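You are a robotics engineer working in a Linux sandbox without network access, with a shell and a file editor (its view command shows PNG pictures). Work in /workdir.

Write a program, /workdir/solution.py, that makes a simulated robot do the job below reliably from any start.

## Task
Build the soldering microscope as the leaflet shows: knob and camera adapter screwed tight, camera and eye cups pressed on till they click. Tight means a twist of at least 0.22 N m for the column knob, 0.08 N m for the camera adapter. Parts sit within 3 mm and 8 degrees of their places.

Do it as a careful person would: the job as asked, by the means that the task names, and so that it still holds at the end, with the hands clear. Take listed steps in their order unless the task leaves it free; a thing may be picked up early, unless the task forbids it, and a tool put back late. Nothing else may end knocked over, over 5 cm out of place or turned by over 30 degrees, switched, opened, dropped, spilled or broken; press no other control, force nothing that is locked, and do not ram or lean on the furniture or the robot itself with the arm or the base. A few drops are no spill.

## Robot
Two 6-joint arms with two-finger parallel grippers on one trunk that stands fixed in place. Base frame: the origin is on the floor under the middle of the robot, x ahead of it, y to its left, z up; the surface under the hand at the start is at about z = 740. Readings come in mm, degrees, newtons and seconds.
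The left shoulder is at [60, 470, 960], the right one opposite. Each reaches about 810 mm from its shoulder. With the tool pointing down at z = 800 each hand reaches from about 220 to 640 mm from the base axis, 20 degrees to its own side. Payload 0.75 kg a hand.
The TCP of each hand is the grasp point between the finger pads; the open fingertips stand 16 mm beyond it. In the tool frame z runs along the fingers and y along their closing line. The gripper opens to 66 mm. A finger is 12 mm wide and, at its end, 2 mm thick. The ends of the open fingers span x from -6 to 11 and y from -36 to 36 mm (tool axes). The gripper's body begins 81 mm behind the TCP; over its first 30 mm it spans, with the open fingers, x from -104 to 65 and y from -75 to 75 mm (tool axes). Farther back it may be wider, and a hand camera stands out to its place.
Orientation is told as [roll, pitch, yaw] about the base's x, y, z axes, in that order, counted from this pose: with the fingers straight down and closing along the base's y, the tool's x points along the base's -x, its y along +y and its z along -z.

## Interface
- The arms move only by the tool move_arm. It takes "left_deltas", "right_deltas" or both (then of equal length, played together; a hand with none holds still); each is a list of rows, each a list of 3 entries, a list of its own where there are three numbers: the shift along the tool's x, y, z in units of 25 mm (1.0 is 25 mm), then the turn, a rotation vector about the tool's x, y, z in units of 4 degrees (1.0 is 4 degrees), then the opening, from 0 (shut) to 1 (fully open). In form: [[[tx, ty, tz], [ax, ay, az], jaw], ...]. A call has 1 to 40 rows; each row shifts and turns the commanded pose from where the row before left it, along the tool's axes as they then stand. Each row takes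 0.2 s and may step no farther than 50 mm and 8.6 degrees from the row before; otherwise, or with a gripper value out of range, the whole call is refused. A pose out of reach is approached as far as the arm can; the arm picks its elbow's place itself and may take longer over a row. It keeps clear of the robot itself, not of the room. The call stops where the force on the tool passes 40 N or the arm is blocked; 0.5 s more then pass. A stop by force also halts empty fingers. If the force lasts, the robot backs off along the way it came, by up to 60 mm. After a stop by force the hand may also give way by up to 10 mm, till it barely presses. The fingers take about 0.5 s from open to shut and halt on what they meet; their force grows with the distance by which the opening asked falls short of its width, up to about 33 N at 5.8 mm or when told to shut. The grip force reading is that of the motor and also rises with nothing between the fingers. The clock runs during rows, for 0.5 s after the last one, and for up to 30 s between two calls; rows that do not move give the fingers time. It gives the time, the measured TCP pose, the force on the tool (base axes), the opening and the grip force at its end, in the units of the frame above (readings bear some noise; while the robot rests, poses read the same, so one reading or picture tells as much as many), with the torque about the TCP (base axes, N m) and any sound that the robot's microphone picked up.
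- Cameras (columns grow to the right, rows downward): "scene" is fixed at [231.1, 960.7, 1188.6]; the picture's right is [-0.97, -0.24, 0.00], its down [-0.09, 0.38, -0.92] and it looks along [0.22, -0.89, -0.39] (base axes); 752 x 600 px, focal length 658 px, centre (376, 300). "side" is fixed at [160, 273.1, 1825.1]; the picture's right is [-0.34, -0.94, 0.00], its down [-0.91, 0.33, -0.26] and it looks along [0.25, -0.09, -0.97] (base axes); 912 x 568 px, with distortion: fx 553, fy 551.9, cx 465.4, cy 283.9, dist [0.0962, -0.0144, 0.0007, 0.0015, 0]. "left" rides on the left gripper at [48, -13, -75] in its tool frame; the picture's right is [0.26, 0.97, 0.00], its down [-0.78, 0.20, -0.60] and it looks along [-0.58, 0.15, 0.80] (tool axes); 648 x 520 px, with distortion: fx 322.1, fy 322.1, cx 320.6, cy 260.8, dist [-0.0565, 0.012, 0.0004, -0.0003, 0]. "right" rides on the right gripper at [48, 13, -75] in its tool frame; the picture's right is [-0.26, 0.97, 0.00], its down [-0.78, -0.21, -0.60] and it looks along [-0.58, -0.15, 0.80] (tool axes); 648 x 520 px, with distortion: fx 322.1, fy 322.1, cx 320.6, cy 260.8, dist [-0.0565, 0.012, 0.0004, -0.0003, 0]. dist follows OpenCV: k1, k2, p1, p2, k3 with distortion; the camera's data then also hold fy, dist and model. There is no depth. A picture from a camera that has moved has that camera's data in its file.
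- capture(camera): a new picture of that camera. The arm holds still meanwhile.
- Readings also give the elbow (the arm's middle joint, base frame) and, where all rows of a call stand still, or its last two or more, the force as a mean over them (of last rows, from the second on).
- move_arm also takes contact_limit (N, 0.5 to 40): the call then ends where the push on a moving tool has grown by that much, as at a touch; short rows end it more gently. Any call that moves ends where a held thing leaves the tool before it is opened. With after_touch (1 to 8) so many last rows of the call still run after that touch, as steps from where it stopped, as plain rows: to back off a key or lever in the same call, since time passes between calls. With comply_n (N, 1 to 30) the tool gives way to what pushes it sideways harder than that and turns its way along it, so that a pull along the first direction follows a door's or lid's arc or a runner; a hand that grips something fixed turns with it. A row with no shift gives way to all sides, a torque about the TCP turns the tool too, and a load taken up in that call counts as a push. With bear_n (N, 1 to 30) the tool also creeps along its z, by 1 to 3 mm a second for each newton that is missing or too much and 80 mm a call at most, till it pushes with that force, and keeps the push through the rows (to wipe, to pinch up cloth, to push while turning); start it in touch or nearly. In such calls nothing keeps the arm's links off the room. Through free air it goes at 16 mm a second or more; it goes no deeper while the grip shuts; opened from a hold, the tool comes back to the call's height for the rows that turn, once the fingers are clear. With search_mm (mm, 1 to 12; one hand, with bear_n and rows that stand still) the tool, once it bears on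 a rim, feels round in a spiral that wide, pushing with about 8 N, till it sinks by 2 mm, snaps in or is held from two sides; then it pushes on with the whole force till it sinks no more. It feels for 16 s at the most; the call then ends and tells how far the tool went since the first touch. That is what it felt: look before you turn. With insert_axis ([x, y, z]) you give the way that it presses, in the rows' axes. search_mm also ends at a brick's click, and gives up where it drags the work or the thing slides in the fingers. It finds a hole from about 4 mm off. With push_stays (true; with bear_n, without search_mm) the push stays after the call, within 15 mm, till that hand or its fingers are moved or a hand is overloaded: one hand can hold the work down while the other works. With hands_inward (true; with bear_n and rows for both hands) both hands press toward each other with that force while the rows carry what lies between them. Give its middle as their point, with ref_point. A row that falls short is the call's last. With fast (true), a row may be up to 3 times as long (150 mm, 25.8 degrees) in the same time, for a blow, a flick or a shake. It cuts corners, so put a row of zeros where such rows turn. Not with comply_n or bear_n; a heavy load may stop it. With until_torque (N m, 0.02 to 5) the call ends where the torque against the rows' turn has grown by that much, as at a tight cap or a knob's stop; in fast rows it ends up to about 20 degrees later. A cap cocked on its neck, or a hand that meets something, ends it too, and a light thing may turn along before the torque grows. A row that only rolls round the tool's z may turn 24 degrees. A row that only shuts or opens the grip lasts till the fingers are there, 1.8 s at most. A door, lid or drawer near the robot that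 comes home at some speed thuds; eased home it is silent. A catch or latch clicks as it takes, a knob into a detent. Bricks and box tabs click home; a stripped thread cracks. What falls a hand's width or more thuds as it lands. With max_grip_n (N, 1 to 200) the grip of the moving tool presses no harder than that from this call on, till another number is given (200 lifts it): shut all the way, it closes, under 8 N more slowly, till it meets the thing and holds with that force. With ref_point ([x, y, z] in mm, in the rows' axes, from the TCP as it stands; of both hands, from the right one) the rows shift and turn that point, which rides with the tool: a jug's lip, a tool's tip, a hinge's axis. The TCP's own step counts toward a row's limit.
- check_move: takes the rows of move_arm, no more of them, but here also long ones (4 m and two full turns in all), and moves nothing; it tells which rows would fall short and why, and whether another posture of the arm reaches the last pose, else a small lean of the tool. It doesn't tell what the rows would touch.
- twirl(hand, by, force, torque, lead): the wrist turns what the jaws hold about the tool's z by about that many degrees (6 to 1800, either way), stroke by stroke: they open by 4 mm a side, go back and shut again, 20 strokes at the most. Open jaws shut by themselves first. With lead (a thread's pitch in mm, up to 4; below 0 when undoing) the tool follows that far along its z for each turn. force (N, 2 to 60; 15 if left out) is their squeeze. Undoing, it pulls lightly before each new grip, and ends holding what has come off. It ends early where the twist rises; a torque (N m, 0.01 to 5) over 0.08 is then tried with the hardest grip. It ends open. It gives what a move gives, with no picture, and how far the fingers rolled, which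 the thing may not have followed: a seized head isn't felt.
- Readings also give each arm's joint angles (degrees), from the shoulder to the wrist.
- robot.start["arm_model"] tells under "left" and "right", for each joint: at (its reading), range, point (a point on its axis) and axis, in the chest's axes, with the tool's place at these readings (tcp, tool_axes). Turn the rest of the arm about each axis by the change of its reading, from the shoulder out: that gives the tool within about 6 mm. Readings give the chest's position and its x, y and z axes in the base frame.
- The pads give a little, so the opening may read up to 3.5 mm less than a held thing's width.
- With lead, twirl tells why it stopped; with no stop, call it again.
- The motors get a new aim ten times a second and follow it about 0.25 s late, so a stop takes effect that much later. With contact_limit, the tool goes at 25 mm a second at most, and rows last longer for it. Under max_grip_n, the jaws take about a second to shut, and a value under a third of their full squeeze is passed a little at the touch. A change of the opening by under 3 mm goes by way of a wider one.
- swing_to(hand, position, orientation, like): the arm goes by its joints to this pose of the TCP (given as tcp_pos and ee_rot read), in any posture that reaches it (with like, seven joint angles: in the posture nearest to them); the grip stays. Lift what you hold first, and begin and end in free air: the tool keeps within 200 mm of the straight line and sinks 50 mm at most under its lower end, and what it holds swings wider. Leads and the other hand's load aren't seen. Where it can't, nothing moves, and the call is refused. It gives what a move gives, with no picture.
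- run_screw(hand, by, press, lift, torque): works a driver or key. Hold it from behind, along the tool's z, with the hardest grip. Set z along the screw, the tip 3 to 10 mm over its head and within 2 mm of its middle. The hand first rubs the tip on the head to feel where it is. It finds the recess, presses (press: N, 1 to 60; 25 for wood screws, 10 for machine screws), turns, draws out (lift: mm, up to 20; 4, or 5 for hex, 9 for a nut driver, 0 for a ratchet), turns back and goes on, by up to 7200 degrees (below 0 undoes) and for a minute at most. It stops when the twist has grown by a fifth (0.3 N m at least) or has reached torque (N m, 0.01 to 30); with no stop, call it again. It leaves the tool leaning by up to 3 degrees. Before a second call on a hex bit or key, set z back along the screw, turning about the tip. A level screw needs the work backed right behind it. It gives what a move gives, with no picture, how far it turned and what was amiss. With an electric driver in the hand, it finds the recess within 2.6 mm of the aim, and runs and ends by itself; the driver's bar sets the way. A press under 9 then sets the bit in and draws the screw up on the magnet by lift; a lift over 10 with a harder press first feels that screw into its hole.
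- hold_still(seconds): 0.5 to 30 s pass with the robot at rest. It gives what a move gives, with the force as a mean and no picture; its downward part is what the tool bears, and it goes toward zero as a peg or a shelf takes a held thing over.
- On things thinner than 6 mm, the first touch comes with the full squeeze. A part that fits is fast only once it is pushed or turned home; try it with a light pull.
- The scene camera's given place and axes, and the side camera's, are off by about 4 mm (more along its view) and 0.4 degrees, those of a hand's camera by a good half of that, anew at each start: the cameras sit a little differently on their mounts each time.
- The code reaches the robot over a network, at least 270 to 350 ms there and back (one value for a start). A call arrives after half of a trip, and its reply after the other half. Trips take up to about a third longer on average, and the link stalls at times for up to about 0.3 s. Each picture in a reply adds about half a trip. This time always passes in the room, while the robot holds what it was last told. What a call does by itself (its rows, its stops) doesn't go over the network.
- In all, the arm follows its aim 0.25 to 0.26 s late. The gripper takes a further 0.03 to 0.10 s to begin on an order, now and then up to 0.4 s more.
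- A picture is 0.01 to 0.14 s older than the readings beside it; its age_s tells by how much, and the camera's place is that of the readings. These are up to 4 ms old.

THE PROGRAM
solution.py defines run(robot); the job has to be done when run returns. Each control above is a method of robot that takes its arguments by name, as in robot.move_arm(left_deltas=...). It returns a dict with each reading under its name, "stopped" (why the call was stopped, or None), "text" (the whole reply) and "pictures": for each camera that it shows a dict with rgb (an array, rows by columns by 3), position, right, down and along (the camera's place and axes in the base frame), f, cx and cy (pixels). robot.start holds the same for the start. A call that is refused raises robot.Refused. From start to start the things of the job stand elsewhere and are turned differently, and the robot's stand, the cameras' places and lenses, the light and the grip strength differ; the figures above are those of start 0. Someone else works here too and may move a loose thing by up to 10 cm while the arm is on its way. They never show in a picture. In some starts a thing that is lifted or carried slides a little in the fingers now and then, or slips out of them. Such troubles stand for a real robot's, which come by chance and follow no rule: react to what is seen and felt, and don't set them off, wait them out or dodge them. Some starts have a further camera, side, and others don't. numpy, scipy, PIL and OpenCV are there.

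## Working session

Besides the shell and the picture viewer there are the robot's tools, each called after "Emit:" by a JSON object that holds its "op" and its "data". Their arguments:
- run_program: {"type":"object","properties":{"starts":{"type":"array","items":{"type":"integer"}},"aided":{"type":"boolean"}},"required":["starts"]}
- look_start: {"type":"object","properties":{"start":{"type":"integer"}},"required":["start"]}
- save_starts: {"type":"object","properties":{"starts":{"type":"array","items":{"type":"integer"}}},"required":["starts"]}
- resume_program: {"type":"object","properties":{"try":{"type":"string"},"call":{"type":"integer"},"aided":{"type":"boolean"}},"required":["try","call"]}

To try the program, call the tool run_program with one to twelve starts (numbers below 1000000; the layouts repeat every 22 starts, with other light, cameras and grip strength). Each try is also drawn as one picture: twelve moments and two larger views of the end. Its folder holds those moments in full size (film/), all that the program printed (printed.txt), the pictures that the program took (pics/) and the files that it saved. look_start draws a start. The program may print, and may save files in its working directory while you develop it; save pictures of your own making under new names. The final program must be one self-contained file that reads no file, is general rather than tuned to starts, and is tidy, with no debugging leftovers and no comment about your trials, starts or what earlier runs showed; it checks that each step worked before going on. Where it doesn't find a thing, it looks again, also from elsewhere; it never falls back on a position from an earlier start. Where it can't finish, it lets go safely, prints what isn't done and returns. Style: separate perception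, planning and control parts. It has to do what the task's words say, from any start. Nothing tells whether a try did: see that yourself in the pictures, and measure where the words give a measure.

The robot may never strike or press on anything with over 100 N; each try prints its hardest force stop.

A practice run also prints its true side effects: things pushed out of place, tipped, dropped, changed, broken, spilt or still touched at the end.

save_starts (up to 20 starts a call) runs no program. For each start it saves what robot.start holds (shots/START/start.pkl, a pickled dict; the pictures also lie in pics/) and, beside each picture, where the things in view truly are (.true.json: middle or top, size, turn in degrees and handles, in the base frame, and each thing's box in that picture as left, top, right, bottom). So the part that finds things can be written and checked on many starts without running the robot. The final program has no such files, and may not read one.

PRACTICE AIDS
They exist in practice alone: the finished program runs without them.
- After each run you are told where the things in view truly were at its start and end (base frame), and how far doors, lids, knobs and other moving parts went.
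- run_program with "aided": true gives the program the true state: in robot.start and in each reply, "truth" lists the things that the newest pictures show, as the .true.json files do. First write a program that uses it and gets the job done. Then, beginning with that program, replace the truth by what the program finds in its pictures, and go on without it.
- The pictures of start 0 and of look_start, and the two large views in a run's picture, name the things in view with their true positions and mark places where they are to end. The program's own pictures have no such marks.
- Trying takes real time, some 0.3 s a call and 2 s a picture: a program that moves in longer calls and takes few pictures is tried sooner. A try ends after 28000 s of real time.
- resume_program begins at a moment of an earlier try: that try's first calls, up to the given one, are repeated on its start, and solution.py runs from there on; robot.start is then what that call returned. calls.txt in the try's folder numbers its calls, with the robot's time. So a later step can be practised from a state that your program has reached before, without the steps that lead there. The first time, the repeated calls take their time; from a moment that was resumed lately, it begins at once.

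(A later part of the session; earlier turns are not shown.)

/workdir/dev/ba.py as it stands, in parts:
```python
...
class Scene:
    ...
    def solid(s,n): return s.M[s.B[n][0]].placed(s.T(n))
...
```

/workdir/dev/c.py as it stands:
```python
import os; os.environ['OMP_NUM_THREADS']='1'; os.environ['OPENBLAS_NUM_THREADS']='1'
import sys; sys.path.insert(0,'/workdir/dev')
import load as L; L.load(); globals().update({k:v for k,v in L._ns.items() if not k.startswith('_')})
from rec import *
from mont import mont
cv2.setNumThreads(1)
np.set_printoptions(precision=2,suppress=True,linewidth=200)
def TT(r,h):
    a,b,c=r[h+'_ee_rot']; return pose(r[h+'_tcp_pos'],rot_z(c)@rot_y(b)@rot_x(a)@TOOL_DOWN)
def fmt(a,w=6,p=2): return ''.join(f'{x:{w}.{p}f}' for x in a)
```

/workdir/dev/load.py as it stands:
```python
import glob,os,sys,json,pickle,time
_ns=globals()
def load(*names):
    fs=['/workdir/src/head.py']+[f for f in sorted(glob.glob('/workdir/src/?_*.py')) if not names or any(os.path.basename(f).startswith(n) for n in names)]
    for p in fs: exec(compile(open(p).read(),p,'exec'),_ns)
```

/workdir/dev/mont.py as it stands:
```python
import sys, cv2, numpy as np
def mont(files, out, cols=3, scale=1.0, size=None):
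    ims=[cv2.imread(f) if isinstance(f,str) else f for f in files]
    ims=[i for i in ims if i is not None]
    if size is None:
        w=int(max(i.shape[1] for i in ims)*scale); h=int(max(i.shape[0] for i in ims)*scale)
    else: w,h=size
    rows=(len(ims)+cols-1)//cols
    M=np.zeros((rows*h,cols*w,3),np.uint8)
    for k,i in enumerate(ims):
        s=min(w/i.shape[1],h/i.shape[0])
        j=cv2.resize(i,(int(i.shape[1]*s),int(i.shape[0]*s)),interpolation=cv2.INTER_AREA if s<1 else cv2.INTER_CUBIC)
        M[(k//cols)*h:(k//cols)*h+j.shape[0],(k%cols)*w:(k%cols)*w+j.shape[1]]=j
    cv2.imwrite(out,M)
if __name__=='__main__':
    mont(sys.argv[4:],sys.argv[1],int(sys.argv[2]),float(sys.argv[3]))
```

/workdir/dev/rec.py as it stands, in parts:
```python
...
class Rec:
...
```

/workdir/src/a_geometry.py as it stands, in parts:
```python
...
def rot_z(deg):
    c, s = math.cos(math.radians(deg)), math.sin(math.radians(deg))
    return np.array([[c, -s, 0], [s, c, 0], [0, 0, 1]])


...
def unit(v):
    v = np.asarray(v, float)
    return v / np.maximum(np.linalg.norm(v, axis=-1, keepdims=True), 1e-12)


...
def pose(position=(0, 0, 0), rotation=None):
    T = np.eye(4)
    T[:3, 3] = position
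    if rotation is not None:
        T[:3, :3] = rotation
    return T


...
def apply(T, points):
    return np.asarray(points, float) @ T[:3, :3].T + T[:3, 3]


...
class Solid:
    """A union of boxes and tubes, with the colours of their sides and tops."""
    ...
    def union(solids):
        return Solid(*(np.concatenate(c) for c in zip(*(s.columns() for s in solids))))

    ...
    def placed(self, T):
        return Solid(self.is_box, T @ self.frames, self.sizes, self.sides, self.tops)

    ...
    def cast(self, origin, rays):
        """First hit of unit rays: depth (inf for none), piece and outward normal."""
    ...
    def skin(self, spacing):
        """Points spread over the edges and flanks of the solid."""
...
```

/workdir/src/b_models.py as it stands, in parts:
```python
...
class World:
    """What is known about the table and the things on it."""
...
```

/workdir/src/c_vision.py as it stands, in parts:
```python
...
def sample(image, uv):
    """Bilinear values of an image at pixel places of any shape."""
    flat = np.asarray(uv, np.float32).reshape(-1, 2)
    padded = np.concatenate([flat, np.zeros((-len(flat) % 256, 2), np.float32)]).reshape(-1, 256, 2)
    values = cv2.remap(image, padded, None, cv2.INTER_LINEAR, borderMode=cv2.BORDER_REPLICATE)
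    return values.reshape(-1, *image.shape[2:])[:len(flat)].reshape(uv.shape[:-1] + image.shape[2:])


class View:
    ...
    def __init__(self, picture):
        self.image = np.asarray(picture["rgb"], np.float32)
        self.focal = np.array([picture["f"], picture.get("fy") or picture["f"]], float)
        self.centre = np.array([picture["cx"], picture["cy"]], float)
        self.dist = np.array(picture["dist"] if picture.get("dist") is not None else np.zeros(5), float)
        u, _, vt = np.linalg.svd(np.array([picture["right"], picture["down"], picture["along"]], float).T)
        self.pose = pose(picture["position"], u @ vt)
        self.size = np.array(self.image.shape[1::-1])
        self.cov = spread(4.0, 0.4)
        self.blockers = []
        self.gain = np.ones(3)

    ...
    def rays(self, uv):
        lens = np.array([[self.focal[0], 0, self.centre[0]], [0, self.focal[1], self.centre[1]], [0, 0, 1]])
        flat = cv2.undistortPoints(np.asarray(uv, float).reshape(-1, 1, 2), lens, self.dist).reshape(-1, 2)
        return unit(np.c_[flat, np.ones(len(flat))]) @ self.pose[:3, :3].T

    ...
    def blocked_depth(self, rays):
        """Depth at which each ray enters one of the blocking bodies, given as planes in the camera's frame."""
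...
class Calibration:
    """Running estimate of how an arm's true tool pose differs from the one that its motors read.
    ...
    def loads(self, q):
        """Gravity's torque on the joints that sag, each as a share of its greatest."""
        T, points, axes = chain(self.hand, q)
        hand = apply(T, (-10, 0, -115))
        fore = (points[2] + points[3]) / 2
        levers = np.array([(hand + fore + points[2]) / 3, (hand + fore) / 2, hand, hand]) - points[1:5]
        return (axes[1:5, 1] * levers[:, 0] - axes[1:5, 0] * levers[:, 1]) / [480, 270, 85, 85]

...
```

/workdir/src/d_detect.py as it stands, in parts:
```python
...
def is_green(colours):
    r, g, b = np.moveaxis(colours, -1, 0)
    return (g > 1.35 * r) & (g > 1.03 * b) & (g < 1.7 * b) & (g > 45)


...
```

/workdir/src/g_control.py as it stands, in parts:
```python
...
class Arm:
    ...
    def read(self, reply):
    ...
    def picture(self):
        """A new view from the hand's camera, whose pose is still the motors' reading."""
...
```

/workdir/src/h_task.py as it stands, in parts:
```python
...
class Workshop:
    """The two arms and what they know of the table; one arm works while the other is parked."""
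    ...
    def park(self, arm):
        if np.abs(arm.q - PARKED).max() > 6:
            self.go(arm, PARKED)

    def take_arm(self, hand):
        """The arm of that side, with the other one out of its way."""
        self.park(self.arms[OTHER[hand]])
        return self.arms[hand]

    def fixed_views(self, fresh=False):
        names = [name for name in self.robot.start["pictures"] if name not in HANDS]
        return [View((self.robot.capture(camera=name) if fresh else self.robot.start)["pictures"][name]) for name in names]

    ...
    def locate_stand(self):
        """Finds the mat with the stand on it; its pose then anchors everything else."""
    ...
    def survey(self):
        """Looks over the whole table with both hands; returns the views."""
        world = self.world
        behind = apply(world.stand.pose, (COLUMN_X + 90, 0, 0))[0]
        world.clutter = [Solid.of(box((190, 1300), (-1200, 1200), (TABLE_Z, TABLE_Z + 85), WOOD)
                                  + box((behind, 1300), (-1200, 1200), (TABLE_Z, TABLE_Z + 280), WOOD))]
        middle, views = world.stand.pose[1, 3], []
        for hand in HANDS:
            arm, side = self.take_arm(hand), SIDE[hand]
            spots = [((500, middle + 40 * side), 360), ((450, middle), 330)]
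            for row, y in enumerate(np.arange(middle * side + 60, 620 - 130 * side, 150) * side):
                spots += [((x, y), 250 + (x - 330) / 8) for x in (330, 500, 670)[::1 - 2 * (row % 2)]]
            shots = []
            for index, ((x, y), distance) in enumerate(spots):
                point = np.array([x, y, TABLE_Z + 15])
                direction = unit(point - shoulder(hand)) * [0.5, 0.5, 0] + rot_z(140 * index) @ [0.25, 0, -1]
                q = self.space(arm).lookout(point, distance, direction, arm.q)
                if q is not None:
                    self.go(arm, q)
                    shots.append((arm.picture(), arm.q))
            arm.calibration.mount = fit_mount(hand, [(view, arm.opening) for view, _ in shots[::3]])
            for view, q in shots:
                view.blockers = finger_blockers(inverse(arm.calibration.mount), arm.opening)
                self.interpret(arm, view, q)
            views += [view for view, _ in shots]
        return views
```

View /workdir/view/a.png

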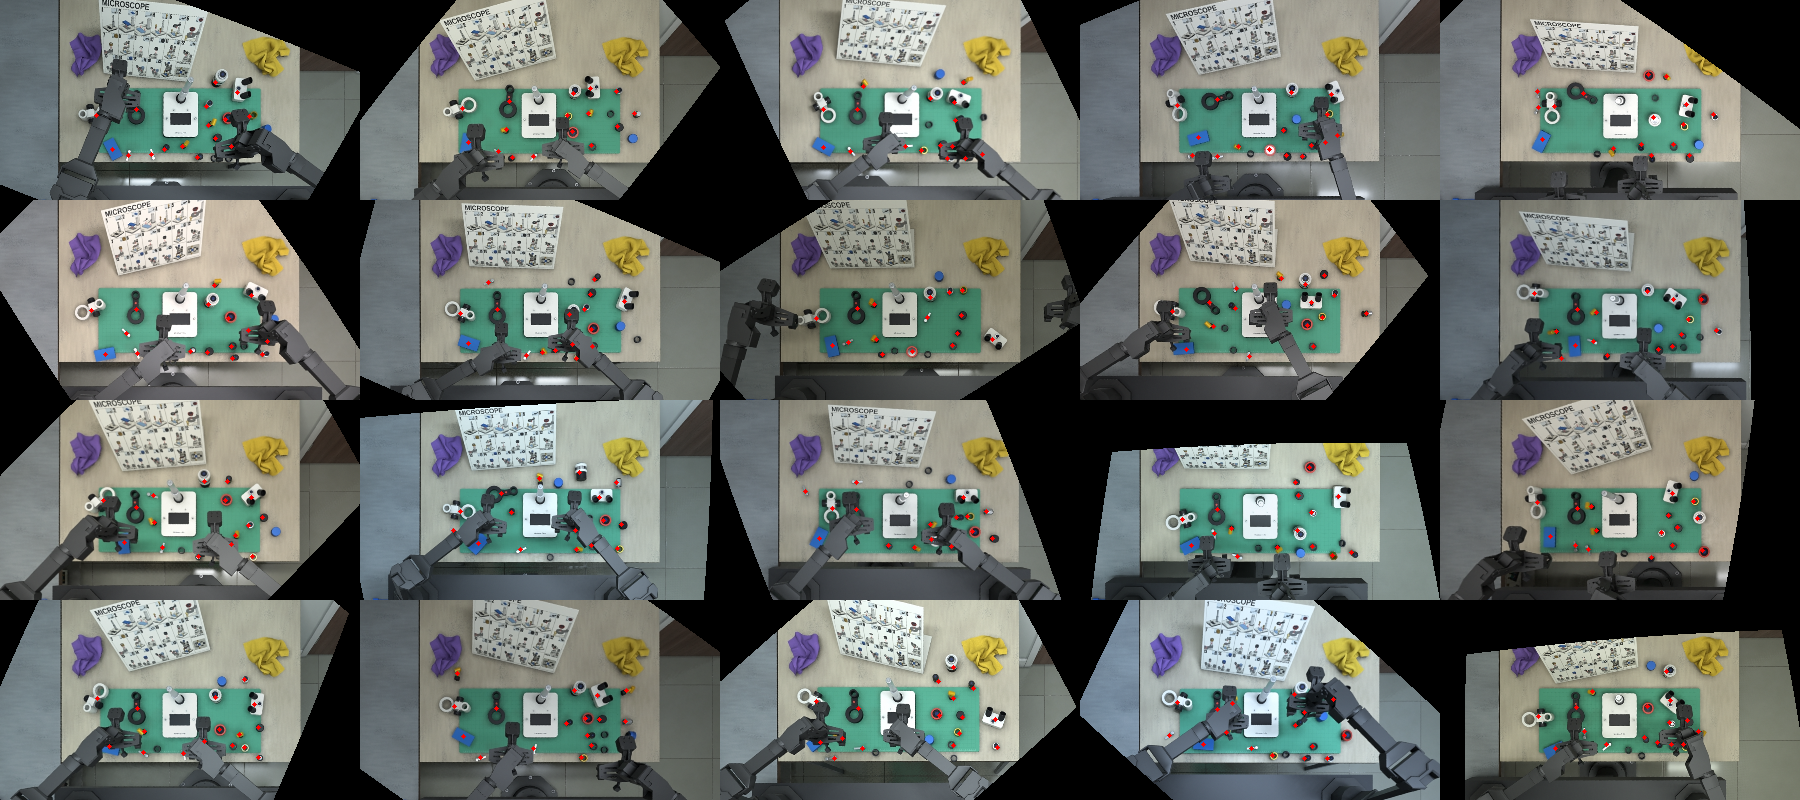

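```bash
cd /workdir; python - <<'E'
import re
p='src/c_vision.py'; s=open(p).read()
s=s.replace('''    return values.reshape(-1, *image.shape[2:])[:len(flat)].reshape(uv.shape[:-1] + image.shape[2:])''','''    return values.reshape(-1, *image.shape[2:])[:len(flat)].reshape(uv.shape[:-1] + image.shape[2:]).astype(np.float32)''')
s=s.replace('''np.asarray(picture["rgb"], np.float32)''','''np.ascontiguousarray(picture["rgb"], np.uint8)''')
open(p,'w').write(s)
p='src/h_task.py'; s=open(p).read()
a=s.index("        middle, views = world.stand.pose[1, 3], []"); b=s.index("                direction = unit(point - shoulder")
s=s[:a]+'''        views = []
        for hand in HANDS:
            arm, side = self.take_arm(hand), SIDE[hand]
            spots = [((0, 40 * side), 360), ((-50, 0), 330)]
            for row, y in enumerate((80, 200, 320, 450)):
                spots += [((x, y * side), 265 + x / 8) for x in (-140, 20, 180)[::1 - 2 * (row % 2)]]
            shots = []
            for index, (spot, distance) in enumerate(spots):
                point = apply(world.mat.pose, (*spot, 15))
'''+s[b:]
open(p,'w').write(s)
E
cat > solution.py <<'E'
import sys; sys.path.insert(0,'/workdir/dev')
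from c import *
def run(robot):
    rb=Rec(robot); w=Workshop(rb); w.locate_stand(); views=w.survey()
    w.park(w.arms['right']); fv=w.fixed_views(True)
    pickle.dump((w.world.mat.pose,views,fv,{h:a.calibration for h,a in w.arms.items()}),open('views.pkl','wb'))
    print(len(views),sum(v.is_placed for v in views))
E
python -c "
import sys; sys.path.insert(0,'dev')
from c import *
print(pickle.loads(pickle.dumps(Calibration('left'))), Calibration.__module__)"
```

```text
<load.Calibration object at 0x7f0fc022e350> load
```

Emit:
{"op": "run_program", "data": {"starts": [1,3,8,11,12,16,20,21]}}

```text
start 1: the program ran to its end; ended at 137 s after 61 calls; force stops 0; side effects: none; picture: runs/012_start1/film.png
truly, at the start (base frame, mm): blue stage plate middle [387.0, 394.0, 753.0], turned 170.0 degrees; stage clip middle [341.0, 242.0, 753.0], turned 132.0 degrees; stage clip middle [320.0, 67.0, 751.0], turned -128.0 degrees; yellow spot lamp middle [451.0, 201.0, 782.0], turned -71.0 degrees; yellow spot lamp middle [532.0, -209.0, 782.0], turned 165.0 degrees; ring light middle [594.0, 189.0, 761.0], turned -96.0 degrees; red guard lens middle [442.0, -126.0, 758.0], turned -37.0 degrees; brass spacer sleeve middle [521.0, -104.0, 760.0], turned 127.0 degrees; focus arm middle [560.0, 421.0, 771.0], turned 23.0 degrees; black column washer middle [372.0, -222.0, 758.0], turned -90.0 degrees; zoom body middle [632.0, -133.0, 788.0], turned 178.0 degrees; prism head middle [658.0, -218.0, 781.0], turned -177.0 degrees; eyepiece middle [315.0, 172.0, 764.0], turned -10.0 degrees; eyepiece middle [531.0, -439.0, 765.0], turned -8.0 degrees; column knob middle [467.0, -352.0, 761.0], turned -9.0 degrees; camera adapter middle [644.0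, -348.0, 768.0], turned 149.0 degrees
truly, at the end (base frame, mm): blue stage plate middle [387.0, 394.0, 753.0], turned 170.0 degrees; stage clip middle [341.0, 242.0, 753.0], turned 132.0 degrees; stage clip middle [320.0, 67.0, 751.0], turned -128.0 degrees; yellow spot lamp middle [451.0, 201.0, 782.0], turned -71.0 degrees; yellow spot lamp middle [532.0, -209.0, 782.0], turned 165.0 degrees; ring light middle [594.0, 189.0, 761.0], turned -96.0 degrees; red guard lens middle [442.0, -126.0, 758.0], turned -37.0 degrees; brass spacer sleeve middle [521.0, -104.0, 760.0], turned 127.0 degrees; focus arm middle [560.0, 421.0, 771.0], turned 23.0 degrees; black column washer middle [372.0, -222.0, 758.0], turned -90.0 degrees; zoom body middle [632.0, -133.0, 788.0], turned 178.0 degrees; prism head middle [658.0, -218.0, 781.0], turned -177.0 degrees; eyepiece middle [315.0, 172.0, 764.0], turned -10.0 degrees; eyepiece middle [531.0, -439.0, 765.0], turned -8.0 degrees; column knob middle [467.0, -352.0, 761.0], turned -9.0 degrees; camera adapter middle [644.0, -348.0, 768.0], turned 149.0 degrees
28 24

start 3: the program ran to its end; ended at 135 s after 61 calls; force stops 0; side effects: none; picture: runs/012_start3/film.png
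truly, at the start (base frame, mm): blue stage plate middle [463.0, 192.0, 753.0], turned 105.0 degrees; stage clip middle [372.0, 223.0, 747.0], turned -85.0 degrees; stage clip middle [367.0, 100.0, 748.0], turned 13.0 degrees; yellow spot lamp middle [417.0, -9.0, 782.0], turned -113.0 degrees; yellow spot lamp middle [475.0, -501.0, 782.0], turned 95.0 degrees; ring light middle [655.0, 96.0, 761.0], turned -163.0 degrees; red guard lens middle [402.0, -163.0, 758.0], turned -32.0 degrees; brass spacer sleeve middle [579.0, -454.0, 760.0], turned -110.0 degrees; focus arm middle [621.0, 296.0, 770.0], turned -75.0 degrees; black column washer middle [422.0, -372.0, 758.0], turned -90.0 degrees; zoom body middle [688.0, -271.0, 788.0], turned 141.0 degrees; prism head middle [679.0, -474.0, 781.0], turned -158.0 degrees; eyepiece middle [370.0, -326.0, 764.0], turned -39.0 degrees; eyepiece middle [498.0, -233.0, 773.0], turned -73.0 degrees; column knob middle [372.0, -248.0, 756.0], turned -80.0 degrees; camera adapter middle [440.0, -442.0, 768.0], turned -107.0 degrees
truly, at the end (base frame, mm): blue stage plate middle [463.0, 192.0, 753.0], turned 105.0 degrees; stage clip middle [372.0, 223.0, 747.0], turned -85.0 degrees; stage clip middle [367.0, 100.0, 748.0], turned 13.0 degrees; yellow spot lamp middle [417.0, -9.0, 782.0], turned -113.0 degrees; yellow spot lamp middle [475.0, -501.0, 782.0], turned 95.0 degrees; ring light middle [655.0, 96.0, 761.0], turned -163.0 degrees; red guard lens middle [402.0, -163.0, 758.0], turned -32.0 degrees; brass spacer sleeve middle [579.0, -454.0, 760.0], turned -110.0 degrees; focus arm middle [621.0, 296.0, 770.0], turned -75.0 degrees; black column washer middle [422.0, -372.0, 758.0], turned -90.0 degrees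; zoom body middle [688.0, -271.0, 788.0], turned 141.0 degrees; prism head middle [679.0, -474.0, 781.0], turned -158.0 degrees; eyepiece middle [370.0, -326.0, 764.0], turned -39.0 degrees; eyepiece middle [498.0, -233.0, 773.0], turned -73.0 degrees; column knob middle [372.0, -248.0, 756.0], turned -80.0 degrees; camera adapter middle [440.0, -442.0, 768.0], turned -107.0 degrees
28 26

start 8: the program ran to its end; ended at 140 s after 61 calls; force stops 0; side effects: none; picture: runs/012_start8/film.png
truly, at the start (base frame, mm): blue stage plate middle [310.0, 164.0, 753.0], turned -85.0 degrees; stage clip middle [271.0, -152.0, 752.0], turned -108.0 degrees; stage clip middle [612.0, -85.0, 757.0], turned 104.0 degrees; yellow spot lamp middle [421.0, 30.0, 782.0], turned -135.0 degrees; yellow spot lamp middle [663.0, -310.0, 773.0], turned -118.0 degrees; ring light middle [542.0, 47.0, 761.0], turned 133.0 degrees; red guard lens middle [430.0, -443.0, 758.0], turned 54.0 degrees; brass spacer sleeve middle [467.0, -517.0, 760.0], turned 7.0 degrees; focus arm middle [499.0, 233.0, 768.0], turned 163.0 degrees; black column washer middle [322.0, -472.0, 758.0], turned -90.0 degrees; zoom body middle [635.0, -431.0, 779.0], turned -103.0 degrees; prism head middle [541.0, -462.0, 781.0], turned 89.0 degrees; eyepiece middle [514.0, -80.0, 773.0], turned -166.0 degrees; eyepiece middle [486.0, -739.0, 755.0], turned -175.0 degrees; column knob middle [678.0, -528.0, 752.0], turned -28.0 degrees; camera adapter middle [580.0, -578.0, 768.0], turned -167.0 degrees
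truly, at the end (base frame, mm): blue stage plate middle [310.0, 164.0, 753.0], turned -85.0 degrees; stage clip middle [271.0, -152.0, 752.0], turned -108.0 degrees; stage clip middle [612.0, -85.0, 757.0], turned 104.0 degrees; yellow spot lamp middle [421.0, 30.0, 782.0], turned -135.0 degrees; yellow spot lamp middle [663.0, -310.0, 773.0], turned -118.0 degrees; ring light middle [542.0, 47.0, 761.0], turned 133.0 degrees; red guard lens middle [430.0, -443.0, 758.0], turned 54.0 degrees; brass spacer sleeve middle [467.0, -517.0, 760.0], turned 7.0 degrees; focus arm middle [499.0, 233.0, 768.0], turned 163.0 degrees; black column washer middle [322.0, -472.0, 758.0], turned -90.0 degrees; zoom body middle [635.0, -431.0, 779.0], turned -103.0 degrees; prism head middle [541.0, -462.0, 781.0], turned 89.0 degrees; eyepiece middle [514.0, -80.0, 773.0], turned -166.0 degrees; eyepiece middle [486.0, -739.0, 755.0], turned -175.0 degrees; column knob middle [678.0, -528.0, 752.0], turned -28.0 degrees; camera adapter middle [580.0, -578.0, 768.0], turned -167.0 degrees
28 28

start 11: the program ran to its end; ended at 130 s after 61 calls; force stops 0; side effects: none; picture: runs/012_start11/film.png
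truly, at the start (base frame, mm): blue stage plate middle [334.0, 195.0, 753.0], turned 138.0 degrees; stage clip middle [396.0, 318.0, 748.0], turned 144.0 degrees; stage clip middle [303.0, -17.0, 757.0], turned 27.0 degrees; yellow spot lamp middle [657.0, -111.0, 751.0], turned -84.0 degrees; yellow spot lamp middle [304.0, -299.0, 782.0], turned -99.0 degrees; ring light middle [585.0, 80.0, 761.0], turned -170.0 degrees; red guard lens middle [450.0, -432.0, 758.0], turned 81.0 degrees; brass spacer sleeve middle [308.0, -502.0, 760.0], turned -88.0 degrees; focus arm middle [495.0, 285.0, 772.0], turned -8.0 degrees; black column washer middle [322.0, -372.0, 758.0], turned -90.0 degrees; zoom body middle [687.0, -311.0, 769.0], turned 93.0 degrees; prism head middle [563.0, -410.0, 781.0], turned -90.0 degrees; eyepiece middle [400.0, -294.0, 773.0], turned -30.0 degrees; eyepiece middle [488.0, 27.0, 773.0], turned -47.0 degrees; column knob middle [427.0, -521.0, 758.0], turned -87.0 degrees; camera adapter middle [639.0, -499.0, 756.0], turned -87.0 degrees
truly, at the end (base frame, mm): blue stage plate middle [334.0, 195.0, 753.0], turned 138.0 degrees; stage clip middle [396.0, 318.0, 748.0], turned 144.0 degrees; stage clip middle [303.0, -17.0, 757.0], turned 27.0 degrees; yellow spot lamp middle [657.0, -111.0, 751.0], turned -84.0 degrees; yellow spot lamp middle [304.0, -299.0, 782.0], turned -99.0 degrees; ring light middle [585.0, 80.0, 761.0], turned -170.0 degrees; red guard lens middle [450.0, -432.0, 758.0], turned 81.0 degrees; brass spacer sleeve middle [308.0, -502.0, 760.0], turned -88.0 degrees; focus arm middle [495.0, 285.0, 772.0], turned -8.0 degrees; black column washer middle [322.0, -372.0, 758.0], turned -90.0 degrees; zoom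 body middle [687.0, -311.0, 769.0], turned 93.0 degrees; prism head middle [563.0, -410.0, 781.0], turned -90.0 degrees; eyepiece middle [400.0, -294.0, 773.0], turned -30.0 degrees; eyepiece middle [488.0, 27.0, 773.0], turned -47.0 degrees; column knob middle [427.0, -521.0, 758.0], turned -87.0 degrees; camera adapter middle [639.0, -499.0, 756.0], turned -87.0 degrees
28 28

start 12: the program ran to its end; ended at 134 s after 61 calls; force stops 0; side effects: none; picture: runs/012_start12/film.png
truly, at the start (base frame, mm): blue stage plate middle [314.0, 388.0, 753.0], turned 153.0 degrees; stage clip middle [550.0, 459.0, 748.0], turned 115.0 degrees; stage clip middle [594.0, 201.0, 748.0], turned 2.0 degrees; yellow spot lamp middle [269.0, -87.0, 782.0], turned 56.0 degrees; yellow spot lamp middle [381.0, -167.0, 782.0], turned 157.0 degrees; ring light middle [460.0, 205.0, 761.0], turned -90.0 degrees; red guard lens middle [347.0, -377.0, 758.0], turned -58.0 degrees; brass spacer sleeve middle [423.0, -354.0, 760.0], turned 120.0 degrees; focus arm middle [463.0, 325.0, 771.0], turned -90.0 degrees; black column washer middle [272.0, -272.0, 758.0], turned -90.0 degrees; zoom body middle [308.0, -171.0, 788.0], turned 165.0 degrees; prism head middle [518.0, -331.0, 781.0], turned -89.0 degrees; eyepiece middle [417.0, -298.0, 773.0], turned 92.0 degrees; eyepiece middle [277.0, 44.0, 773.0], turned 59.0 degrees; column knob middle [314.0, -479.0, 752.0], turned -97.0 degrees; camera adapter middle [447.0, -448.0, 756.0], turned -178.0 degrees
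truly, at the end (base frame, mm): blue stage plate middle [314.0, 388.0, 753.0], turned 153.0 degrees; stage clip middle [550.0, 459.0, 748.0], turned 115.0 degrees; stage clip middle [594.0, 201.0, 748.0], turned 2.0 degrees; yellow spot lamp middle [269.0, -87.0, 782.0], turned 56.0 degrees; yellow spot lamp middle [381.0, -167.0, 782.0], turned 157.0 degrees; ring light middle [460.0, 205.0, 761.0], turned -90.0 degrees; red guard lens middle [347.0, -377.0, 758.0], turned -58.0 degrees; brass spacer sleeve middle [423.0, -354.0, 760.0], turned 120.0 degrees; focus arm middle [463.0, 325.0, 771.0], turned -90.0 degrees; black column washer middle [272.0, -272.0, 758.0], turned -90.0 degrees; zoom body middle [308.0, -171.0, 788.0], turned 165.0 degrees; prism head middle [518.0, -331.0, 781.0], turned -89.0 degrees; eyepiece middle [417.0, -298.0, 773.0], turned 92.0 degrees; eyepiece middle [277.0, 44.0, 773.0], turned 59.0 degrees; column knob middle [314.0, -479.0, 752.0], turned -97.0 degrees; camera adapter middle [447.0, -448.0, 756.0], turned -178.0 degrees
28 25

start 16: the program ran to its end; ended at 135 s after 61 calls; force stops 0; side effects: none; picture: runs/012_start16/film.png
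truly, at the start (base frame, mm): blue stage plate middle [469.0, 419.0, 753.0], turned -118.0 degrees; stage clip middle [408.0, 67.0, 757.0], turned 73.0 degrees; stage clip middle [362.0, 333.0, 748.0], turned 20.0 degrees; yellow spot lamp middle [784.0, 450.0, 751.0], turned 83.0 degrees; yellow spot lamp middle [696.0, -395.0, 755.0], turned -148.0 degrees; ring light middle [610.0, 255.0, 761.0], turned -90.0 degrees; red guard lens middle [558.0, -192.0, 758.0], turned -90.0 degrees; brass spacer sleeve middle [365.0, -174.0, 751.0], turned -80.0 degrees; focus arm middle [620.0, 461.0, 769.0], turned 170.0 degrees; black column washer middle [422.0, -222.0, 758.0], turned -90.0 degrees; zoom body middle [696.0, -135.0, 788.0], turned -124.0 degrees; prism head middle [671.0, -251.0, 781.0], turned 22.0 degrees; eyepiece middle [535.0, -95.0, 773.0], turned -155.0 degrees; eyepiece middle [473.0, -202.0, 773.0], turned -143.0 degrees; column knob middle [555.0, -262.0, 761.0], turned 131.0 degrees; camera adapter middle [544.0, -390.0, 756.0], turned -178.0 degrees
truly, at the end (base frame, mm): blue stage plate middle [469.0, 419.0, 753.0], turned -118.0 degrees; stage clip middle [408.0, 67.0, 757.0], turned 73.0 degrees; stage clip middle [362.0, 333.0, 748.0], turned 20.0 degrees; yellow spot lamp middle [784.0, 450.0, 751.0], turned 83.0 degrees; yellow spot lamp middle [696.0, -395.0, 755.0], turned -148.0 degrees; ring light middle [610.0, 255.0, 761.0], turned -90.0 degrees; red guard lens middle [558.0, -192.0, 758.0], turned -90.0 degrees; brass spacer sleeve middle [365.0, -174.0, 751.0], turned -80.0 degrees; focus arm middle [620.0, 461.0, 769.0], turned 170.0 degrees; black column washer middle [422.0, -222.0, 758.0], turned -90.0 degrees;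 zoom body middle [696.0, -135.0, 788.0], turned -124.0 degrees; prism head middle [671.0, -251.0, 781.0], turned 22.0 degrees; eyepiece middle [535.0, -95.0, 773.0], turned -155.0 degrees; eyepiece middle [473.0, -202.0, 773.0], turned -143.0 degrees; column knob middle [555.0, -262.0, 761.0], turned 131.0 degrees; camera adapter middle [544.0, -390.0, 756.0], turned -178.0 degrees
28 24

start 20: the program ran to its end; ended at 137 s after 61 calls; force stops 0; side effects: none; picture: runs/012_start20/film.png
truly, at the start (base frame, mm): blue stage plate middle [350.0, 343.0, 753.0], turned -173.0 degrees; stage clip middle [684.0, 318.0, 747.0], turned 93.0 degrees; stage clip middle [318.0, 208.0, 748.0], turned -4.0 degrees; yellow spot lamp middle [415.0, 241.0, 782.0], turned 87.0 degrees; yellow spot lamp middle [351.0, 73.0, 782.0], turned 132.0 degrees; ring light middle [560.0, 255.0, 761.0], turned -90.0 degrees; red guard lens middle [508.0, -192.0, 758.0], turned -90.0 degrees; brass spacer sleeve middle [373.0, -51.0, 760.0], turned 1.0 degrees; focus arm middle [523.0, 435.0, 771.0], turned 161.0 degrees; black column washer middle [372.0, -222.0, 758.0], turned -90.0 degrees; zoom body middle [590.0, -139.0, 788.0], turned 108.0 degrees; prism head middle [560.0, -324.0, 781.0], turned -111.0 degrees; eyepiece middle [463.0, -95.0, 773.0], turned 1.0 degrees; eyepiece middle [314.0, -149.0, 764.0], turned -97.0 degrees; column knob middle [422.0, -373.0, 757.0], turned 30.0 degrees; camera adapter middle [762.0, -306.0, 759.0], turned -12.0 degrees
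truly, at the end (base frame, mm): blue stage plate middle [350.0, 343.0, 753.0], turned -173.0 degrees; stage clip middle [684.0, 318.0, 747.0], turned 93.0 degrees; stage clip middle [318.0, 208.0, 748.0], turned -4.0 degrees; yellow spot lamp middle [415.0, 241.0, 782.0], turned 87.0 degrees; yellow spot lamp middle [351.0, 73.0, 782.0], turned 132.0 degrees; ring light middle [560.0, 255.0, 761.0], turned -90.0 degrees; red guard lens middle [508.0, -192.0, 758.0], turned -90.0 degrees; brass spacer sleeve middle [373.0, -51.0, 760.0], turned 1.0 degrees; focus arm middle [523.0, 435.0, 771.0], turned 161.0 degrees; black column washer middle [372.0, -222.0, 758.0], turned -90.0 degrees; zoom body middle [590.0, -139.0, 788.0], turned 108.0 degrees; prism head middle [560.0, -324.0, 781.0], turned -111.0 degrees; eyepiece middle [463.0, -95.0, 773.0], turned 1.0 degrees; eyepiece middle [314.0, -149.0, 764.0], turned -97.0 degrees; column knob middle [422.0, -373.0, 757.0], turned 30.0 degrees; camera adapter middle [762.0, -306.0, 759.0], turned -12.0 degrees
28 24

start 21: the program ran to its end; ended at 140 s after 61 calls; force stops 0; side effects: none; picture: runs/012_start21/film.png
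truly, at the start (base frame, mm): blue stage plate middle [385.0, 197.0, 753.0], turned -103.0 degrees; stage clip middle [459.0, 11.0, 757.0], turned -120.0 degrees; stage clip middle [532.0, 258.0, 757.0], turned 12.0 degrees; yellow spot lamp middle [369.0, 74.0, 773.0], turned -105.0 degrees; yellow spot lamp middle [513.0, -313.0, 782.0], turned 21.0 degrees; ring light middle [610.0, 105.0, 761.0], turned -90.0 degrees; red guard lens middle [540.0, -505.0, 758.0], turned -164.0 degrees; brass spacer sleeve middle [626.0, -386.0, 760.0], turned -25.0 degrees; focus arm middle [655.0, 262.0, 771.0], turned -52.0 degrees; black column washer middle [422.0, -372.0, 758.0], turned -90.0 degrees; zoom body middle [747.0, -238.0, 779.0], turned -2.0 degrees; prism head middle [598.0, -273.0, 781.0], turned 107.0 degrees; eyepiece middle [486.0, 102.0, 773.0], turned 170.0 degrees; eyepiece middle [427.0, -136.0, 773.0], turned 20.0 degrees; column knob middle [700.0, -370.0, 761.0], turned -33.0 degrees; camera adapter middle [779.0, -303.0, 759.0], turned -109.0 degrees
truly, at the end (base frame, mm): blue stage plate middle [385.0, 197.0, 753.0], turned -103.0 degrees; stage clip middle [459.0, 11.0, 757.0], turned -120.0 degrees; stage clip middle [532.0, 258.0, 757.0], turned 12.0 degrees; yellow spot lamp middle [369.0, 74.0, 773.0], turned -105.0 degrees; yellow spot lamp middle [513.0, -313.0, 782.0], turned 21.0 degrees; ring light middle [610.0, 105.0, 761.0], turned -90.0 degrees; red guard lens middle [540.0, -505.0, 758.0], turned -164.0 degrees; brass spacer sleeve middle [626.0, -386.0, 760.0], turned -25.0 degrees; focus arm middle [655.0, 262.0, 771.0], turned -52.0 degrees; black column washer middle [422.0, -372.0, 758.0], turned -90.0 degrees;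 zoom body middle [747.0, -238.0, 779.0], turned -2.0 degrees; prism head middle [598.0, -273.0, 781.0], turned 107.0 degrees; eyepiece middle [486.0, 102.0, 773.0], turned 170.0 degrees; eyepiece middle [427.0, -136.0, 773.0], turned 20.0 degrees; column knob middle [700.0, -370.0, 761.0], turned -33.0 degrees; camera adapter middle [779.0, -303.0, 759.0], turned -109.0 degrees
28 26
```

```bash
cd /workdir/dev; cat >> c.py <<'E'
import json
def truth(s):
    seen={}
    for f in sorted(glob.glob(f'/workdir/shots/{s%22}/pics/*.true.json')):
        for t in json.load(open(f))['things']: seen[(t['name'],tuple(t['centre']))]=t
    return list(seen.values())
def kind_of(n): return [k for k in KIT if k.name in n and not(k is CAMERA)][0]
E
cat > s3.py <<'E'
from c import *
import collections
D=collections.defaultdict(list)
names={BLACK:'black',WHITE:'white',BLUE:'blue',YELLOW:'yellow',RED:'red',BRASS:'brass',GLASS:'glass',NAVY:'navy',GREEN:'green',WOOD:'wood',BROWN:'brown'}
for s in (1,3,8,11,12,16,20,21):
    M,views,fv,cal=pickle.load(open(f'../runs/012_start{s}/views.pkl','rb'))
    w=World(); w.mat.pose=w.stand.pose=M; sol=[w.mat.solid,w.stand.solid,Solid.of(box((-205,230),(-590,590),(-5,0),WOOD)).placed(M)]
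    for t in truth(s):
        k=kind_of(t['name']); h=t['foot_top_z'][1]-t['foot_top_z'][0]
        if t['tilt']==0 and abs(h-np.ptp(k.skin[:,2]))<2.5 and (k.is_round or k is PLATE):
            R=rot_z(t['yaw']+90); sol.append(k.solid.placed(pose(t['centre']-R@k.middle,R)))
    S=Solid.union(sol); gs=[]
    for v in views:
        if not v.is_placed: continue
        uv=np.stack(np.meshgrid(np.arange(4,644,5.),np.arange(4,516,5.)),-1).reshape(-1,2); r=v.rays(uv)
        d,pc,n=S.cast(v.eye,r); ok=(pc>=0)&np.isinf(v.blocked_depth(r))&(d<500)
        top=np.einsum('ni,ni->n',n,S.frames[pc,:3,2])>.9; col=np.where(top[:,None],S.tops[pc],S.sides[pc]); c=sample(v.image,uv)
        g=ok&(col==GREEN).all(1)&is_green(c); wd=ok&(col==WOOD).all(1)
        if g.sum()<200: continue
        gain=np.median(c[g],0)/GREEN; gs.append(np.r_[gain,np.median(c[wd],0)/gain if wd.sum()>100 else [np.nan]*3])
        l=np.log(c/gain+8); f=np.c_[l.mean(1),l[:,0]-l[:,1],l[:,2]-l[:,1]]
        for k,nm in names.items():
            for tp in (0,1): D[nm,tp].append(f[ok&(col==k).all(1)&(top==tp)])
        for tp in (0,1): D['mirror',tp].append(f[ok&np.isnan(col[:,0])&(top==tp)])
    gs=np.array(gs); print(s,np.nanmean(gs,0),np.nanstd(gs,0))
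for k,f in sorted(D.items()):
    f=np.concatenate(f)
    if len(f)>50: print(k,len(f),*[fmt(np.percentile(f[:,i],[5,25,50,75,95]))+' |' for i in range(3)])
E
python s3.py
```

```text
1 [  1.01   1.     1.02 168.35 171.02 148.86] [ 0.11  0.08  0.09 19.68 18.53 17.04]
3 [  1.13   1.05   1.1  166.56 170.14 147.15] [ 0.08  0.08  0.09 12.22 11.61 10.24]
8 [  1.01   0.99   1.02 168.85 171.89 149.56] [ 0.11  0.07  0.08 12.52 11.6  10.54]
11 [  1.09   1.06   1.13 164.3  167.8  145.23] [0.12 0.12 0.12 9.43 8.67 8.21]
12 [  0.91   0.92   0.98 165.14 166.77 144.8 ] [ 0.07  0.07  0.08 18.97 17.6  15.95]
16 [  0.94   0.91   0.95 167.06 167.81 145.29] [ 0.07  0.07  0.08 10.85 10.49  9.83]
20 [  1.15   1.06   1.13 166.29 170.83 146.6 ] [0.1  0.08 0.09 9.56 9.32 8.57]
21 [  1.15   1.1    1.17 164.75 169.76 147.19] [ 0.14  0.12  0.14 11.84 10.8   9.36]
('black', 0) 15634   2.86  3.19  3.46  3.80  4.50 |  -0.73 -0.50 -0.37 -0.16 -0.03 |  -0.36 -0.19 -0.15 -0.10  0.01 |
('black', 1) 29495   3.66  3.88  4.00  4.15  4.70 |  -0.21 -0.09 -0.08 -0.06 -0.04 |  -0.09 -0.01  0.01  0.03  0.05 |
('blue', 0) 753   3.38  3.82  4.11  4.57  4.76 |  -1.09 -0.81 -0.71 -0.63 -0.23 |  -0.20  0.23  0.44  0.47  0.53 |
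('blue', 1) 11073   4.45  4.65  4.72  4.75  4.78 |  -0.77 -0.75 -0.74 -0.73 -0.68 |   0.35  0.46  0.47  0.48  0.49 |
('brass', 0) 2135   3.50  3.81  4.00  4.29  4.79 |  -0.55 -0.35 -0.23  0.10  0.23 |  -1.53 -1.16 -0.96 -0.75 -0.27 |
('brass', 1) 1274   4.02  4.49  4.67  4.80  5.12 |  -0.63 -0.08  0.10  0.14  0.18 |  -1.00 -0.91 -0.80 -0.53 -0.21 |
('brown', 0) 3678   3.70  4.06  4.28  4.45  4.74 |  -0.52 -0.29 -0.09  0.01  0.09 |  -0.34 -0.29 -0.24 -0.20 -0.05 |
('glass', 1) 5447   3.48  3.75  4.09  4.32  5.04 |  -0.21 -0.10 -0.08 -0.05  0.74 |  -0.07  0.01  0.04  0.12  0.39 |
('green', 1) 574929   3.95  4.65  4.77  4.83  4.94 |  -0.67 -0.65 -0.64 -0.62 -0.07 |  -0.23 -0.21 -0.21 -0.20 -0.03 |
('mirror', 0) 27536   4.36  4.67  4.85  5.00  5.19 |  -0.50 -0.16 -0.10 -0.07 -0.05 |  -0.17 -0.10 -0.07 -0.05 -0.03 |
('mirror', 1) 3430   4.31  4.84  5.05  5.24  5.47 |  -0.14 -0.09 -0.08 -0.06 -0.04 |  -0.09 -0.05 -0.03 -0.01  0.01 |
('navy', 1) 1269   3.64  4.07  4.20  4.38  4.59 |  -0.35 -0.27 -0.22 -0.15 -0.07 |   0.02  0.25  0.39  0.48  0.57 |
('red', 0) 782   3.36  3.75  3.92  4.28  4.62 |  -0.46  0.33  0.63  0.84  0.96 |  -0.28 -0.24 -0.21 -0.17 -0.11 |
('red', 1) 3127   3.99  4.51  4.59  4.71  4.90 |  -0.25  0.63  0.84  0.91  0.99 |  -0.21 -0.14 -0.11 -0.09  0.01 |
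('white', 0) 7987   3.81  4.46  4.80  4.98  5.19 |  -0.25 -0.16 -0.13 -0.10 -0.06 |  -0.16 -0.13 -0.11 -0.09 -0.07 |
('white', 1) 93308   5.27  5.41  5.47  5.52  5.60 |  -0.08 -0.06 -0.05 -0.04 -0.03 |  -0.08 -0.06 -0.06 -0.05 -0.03 |
('wood', 0) 782   4.83  4.97  5.09  5.17  5.24 |  -0.05 -0.04 -0.03 -0.02 -0.01 |  -0.16 -0.15 -0.14 -0.13 -0.11 |
('wood', 1) 338315   4.60  5.01  5.10  5.17  5.27 |  -0.06 -0.03 -0.02 -0.01  0.01 |  -0.16 -0.15 -0.14 -0.13 -0.08 |
('yellow', 0) 253   3.13  3.31  3.55  4.07  4.60 |  -0.59 -0.43 -0.26 -0.11 -0.01 |  -0.76 -0.52 -0.20 -0.12 -0.05 |
```

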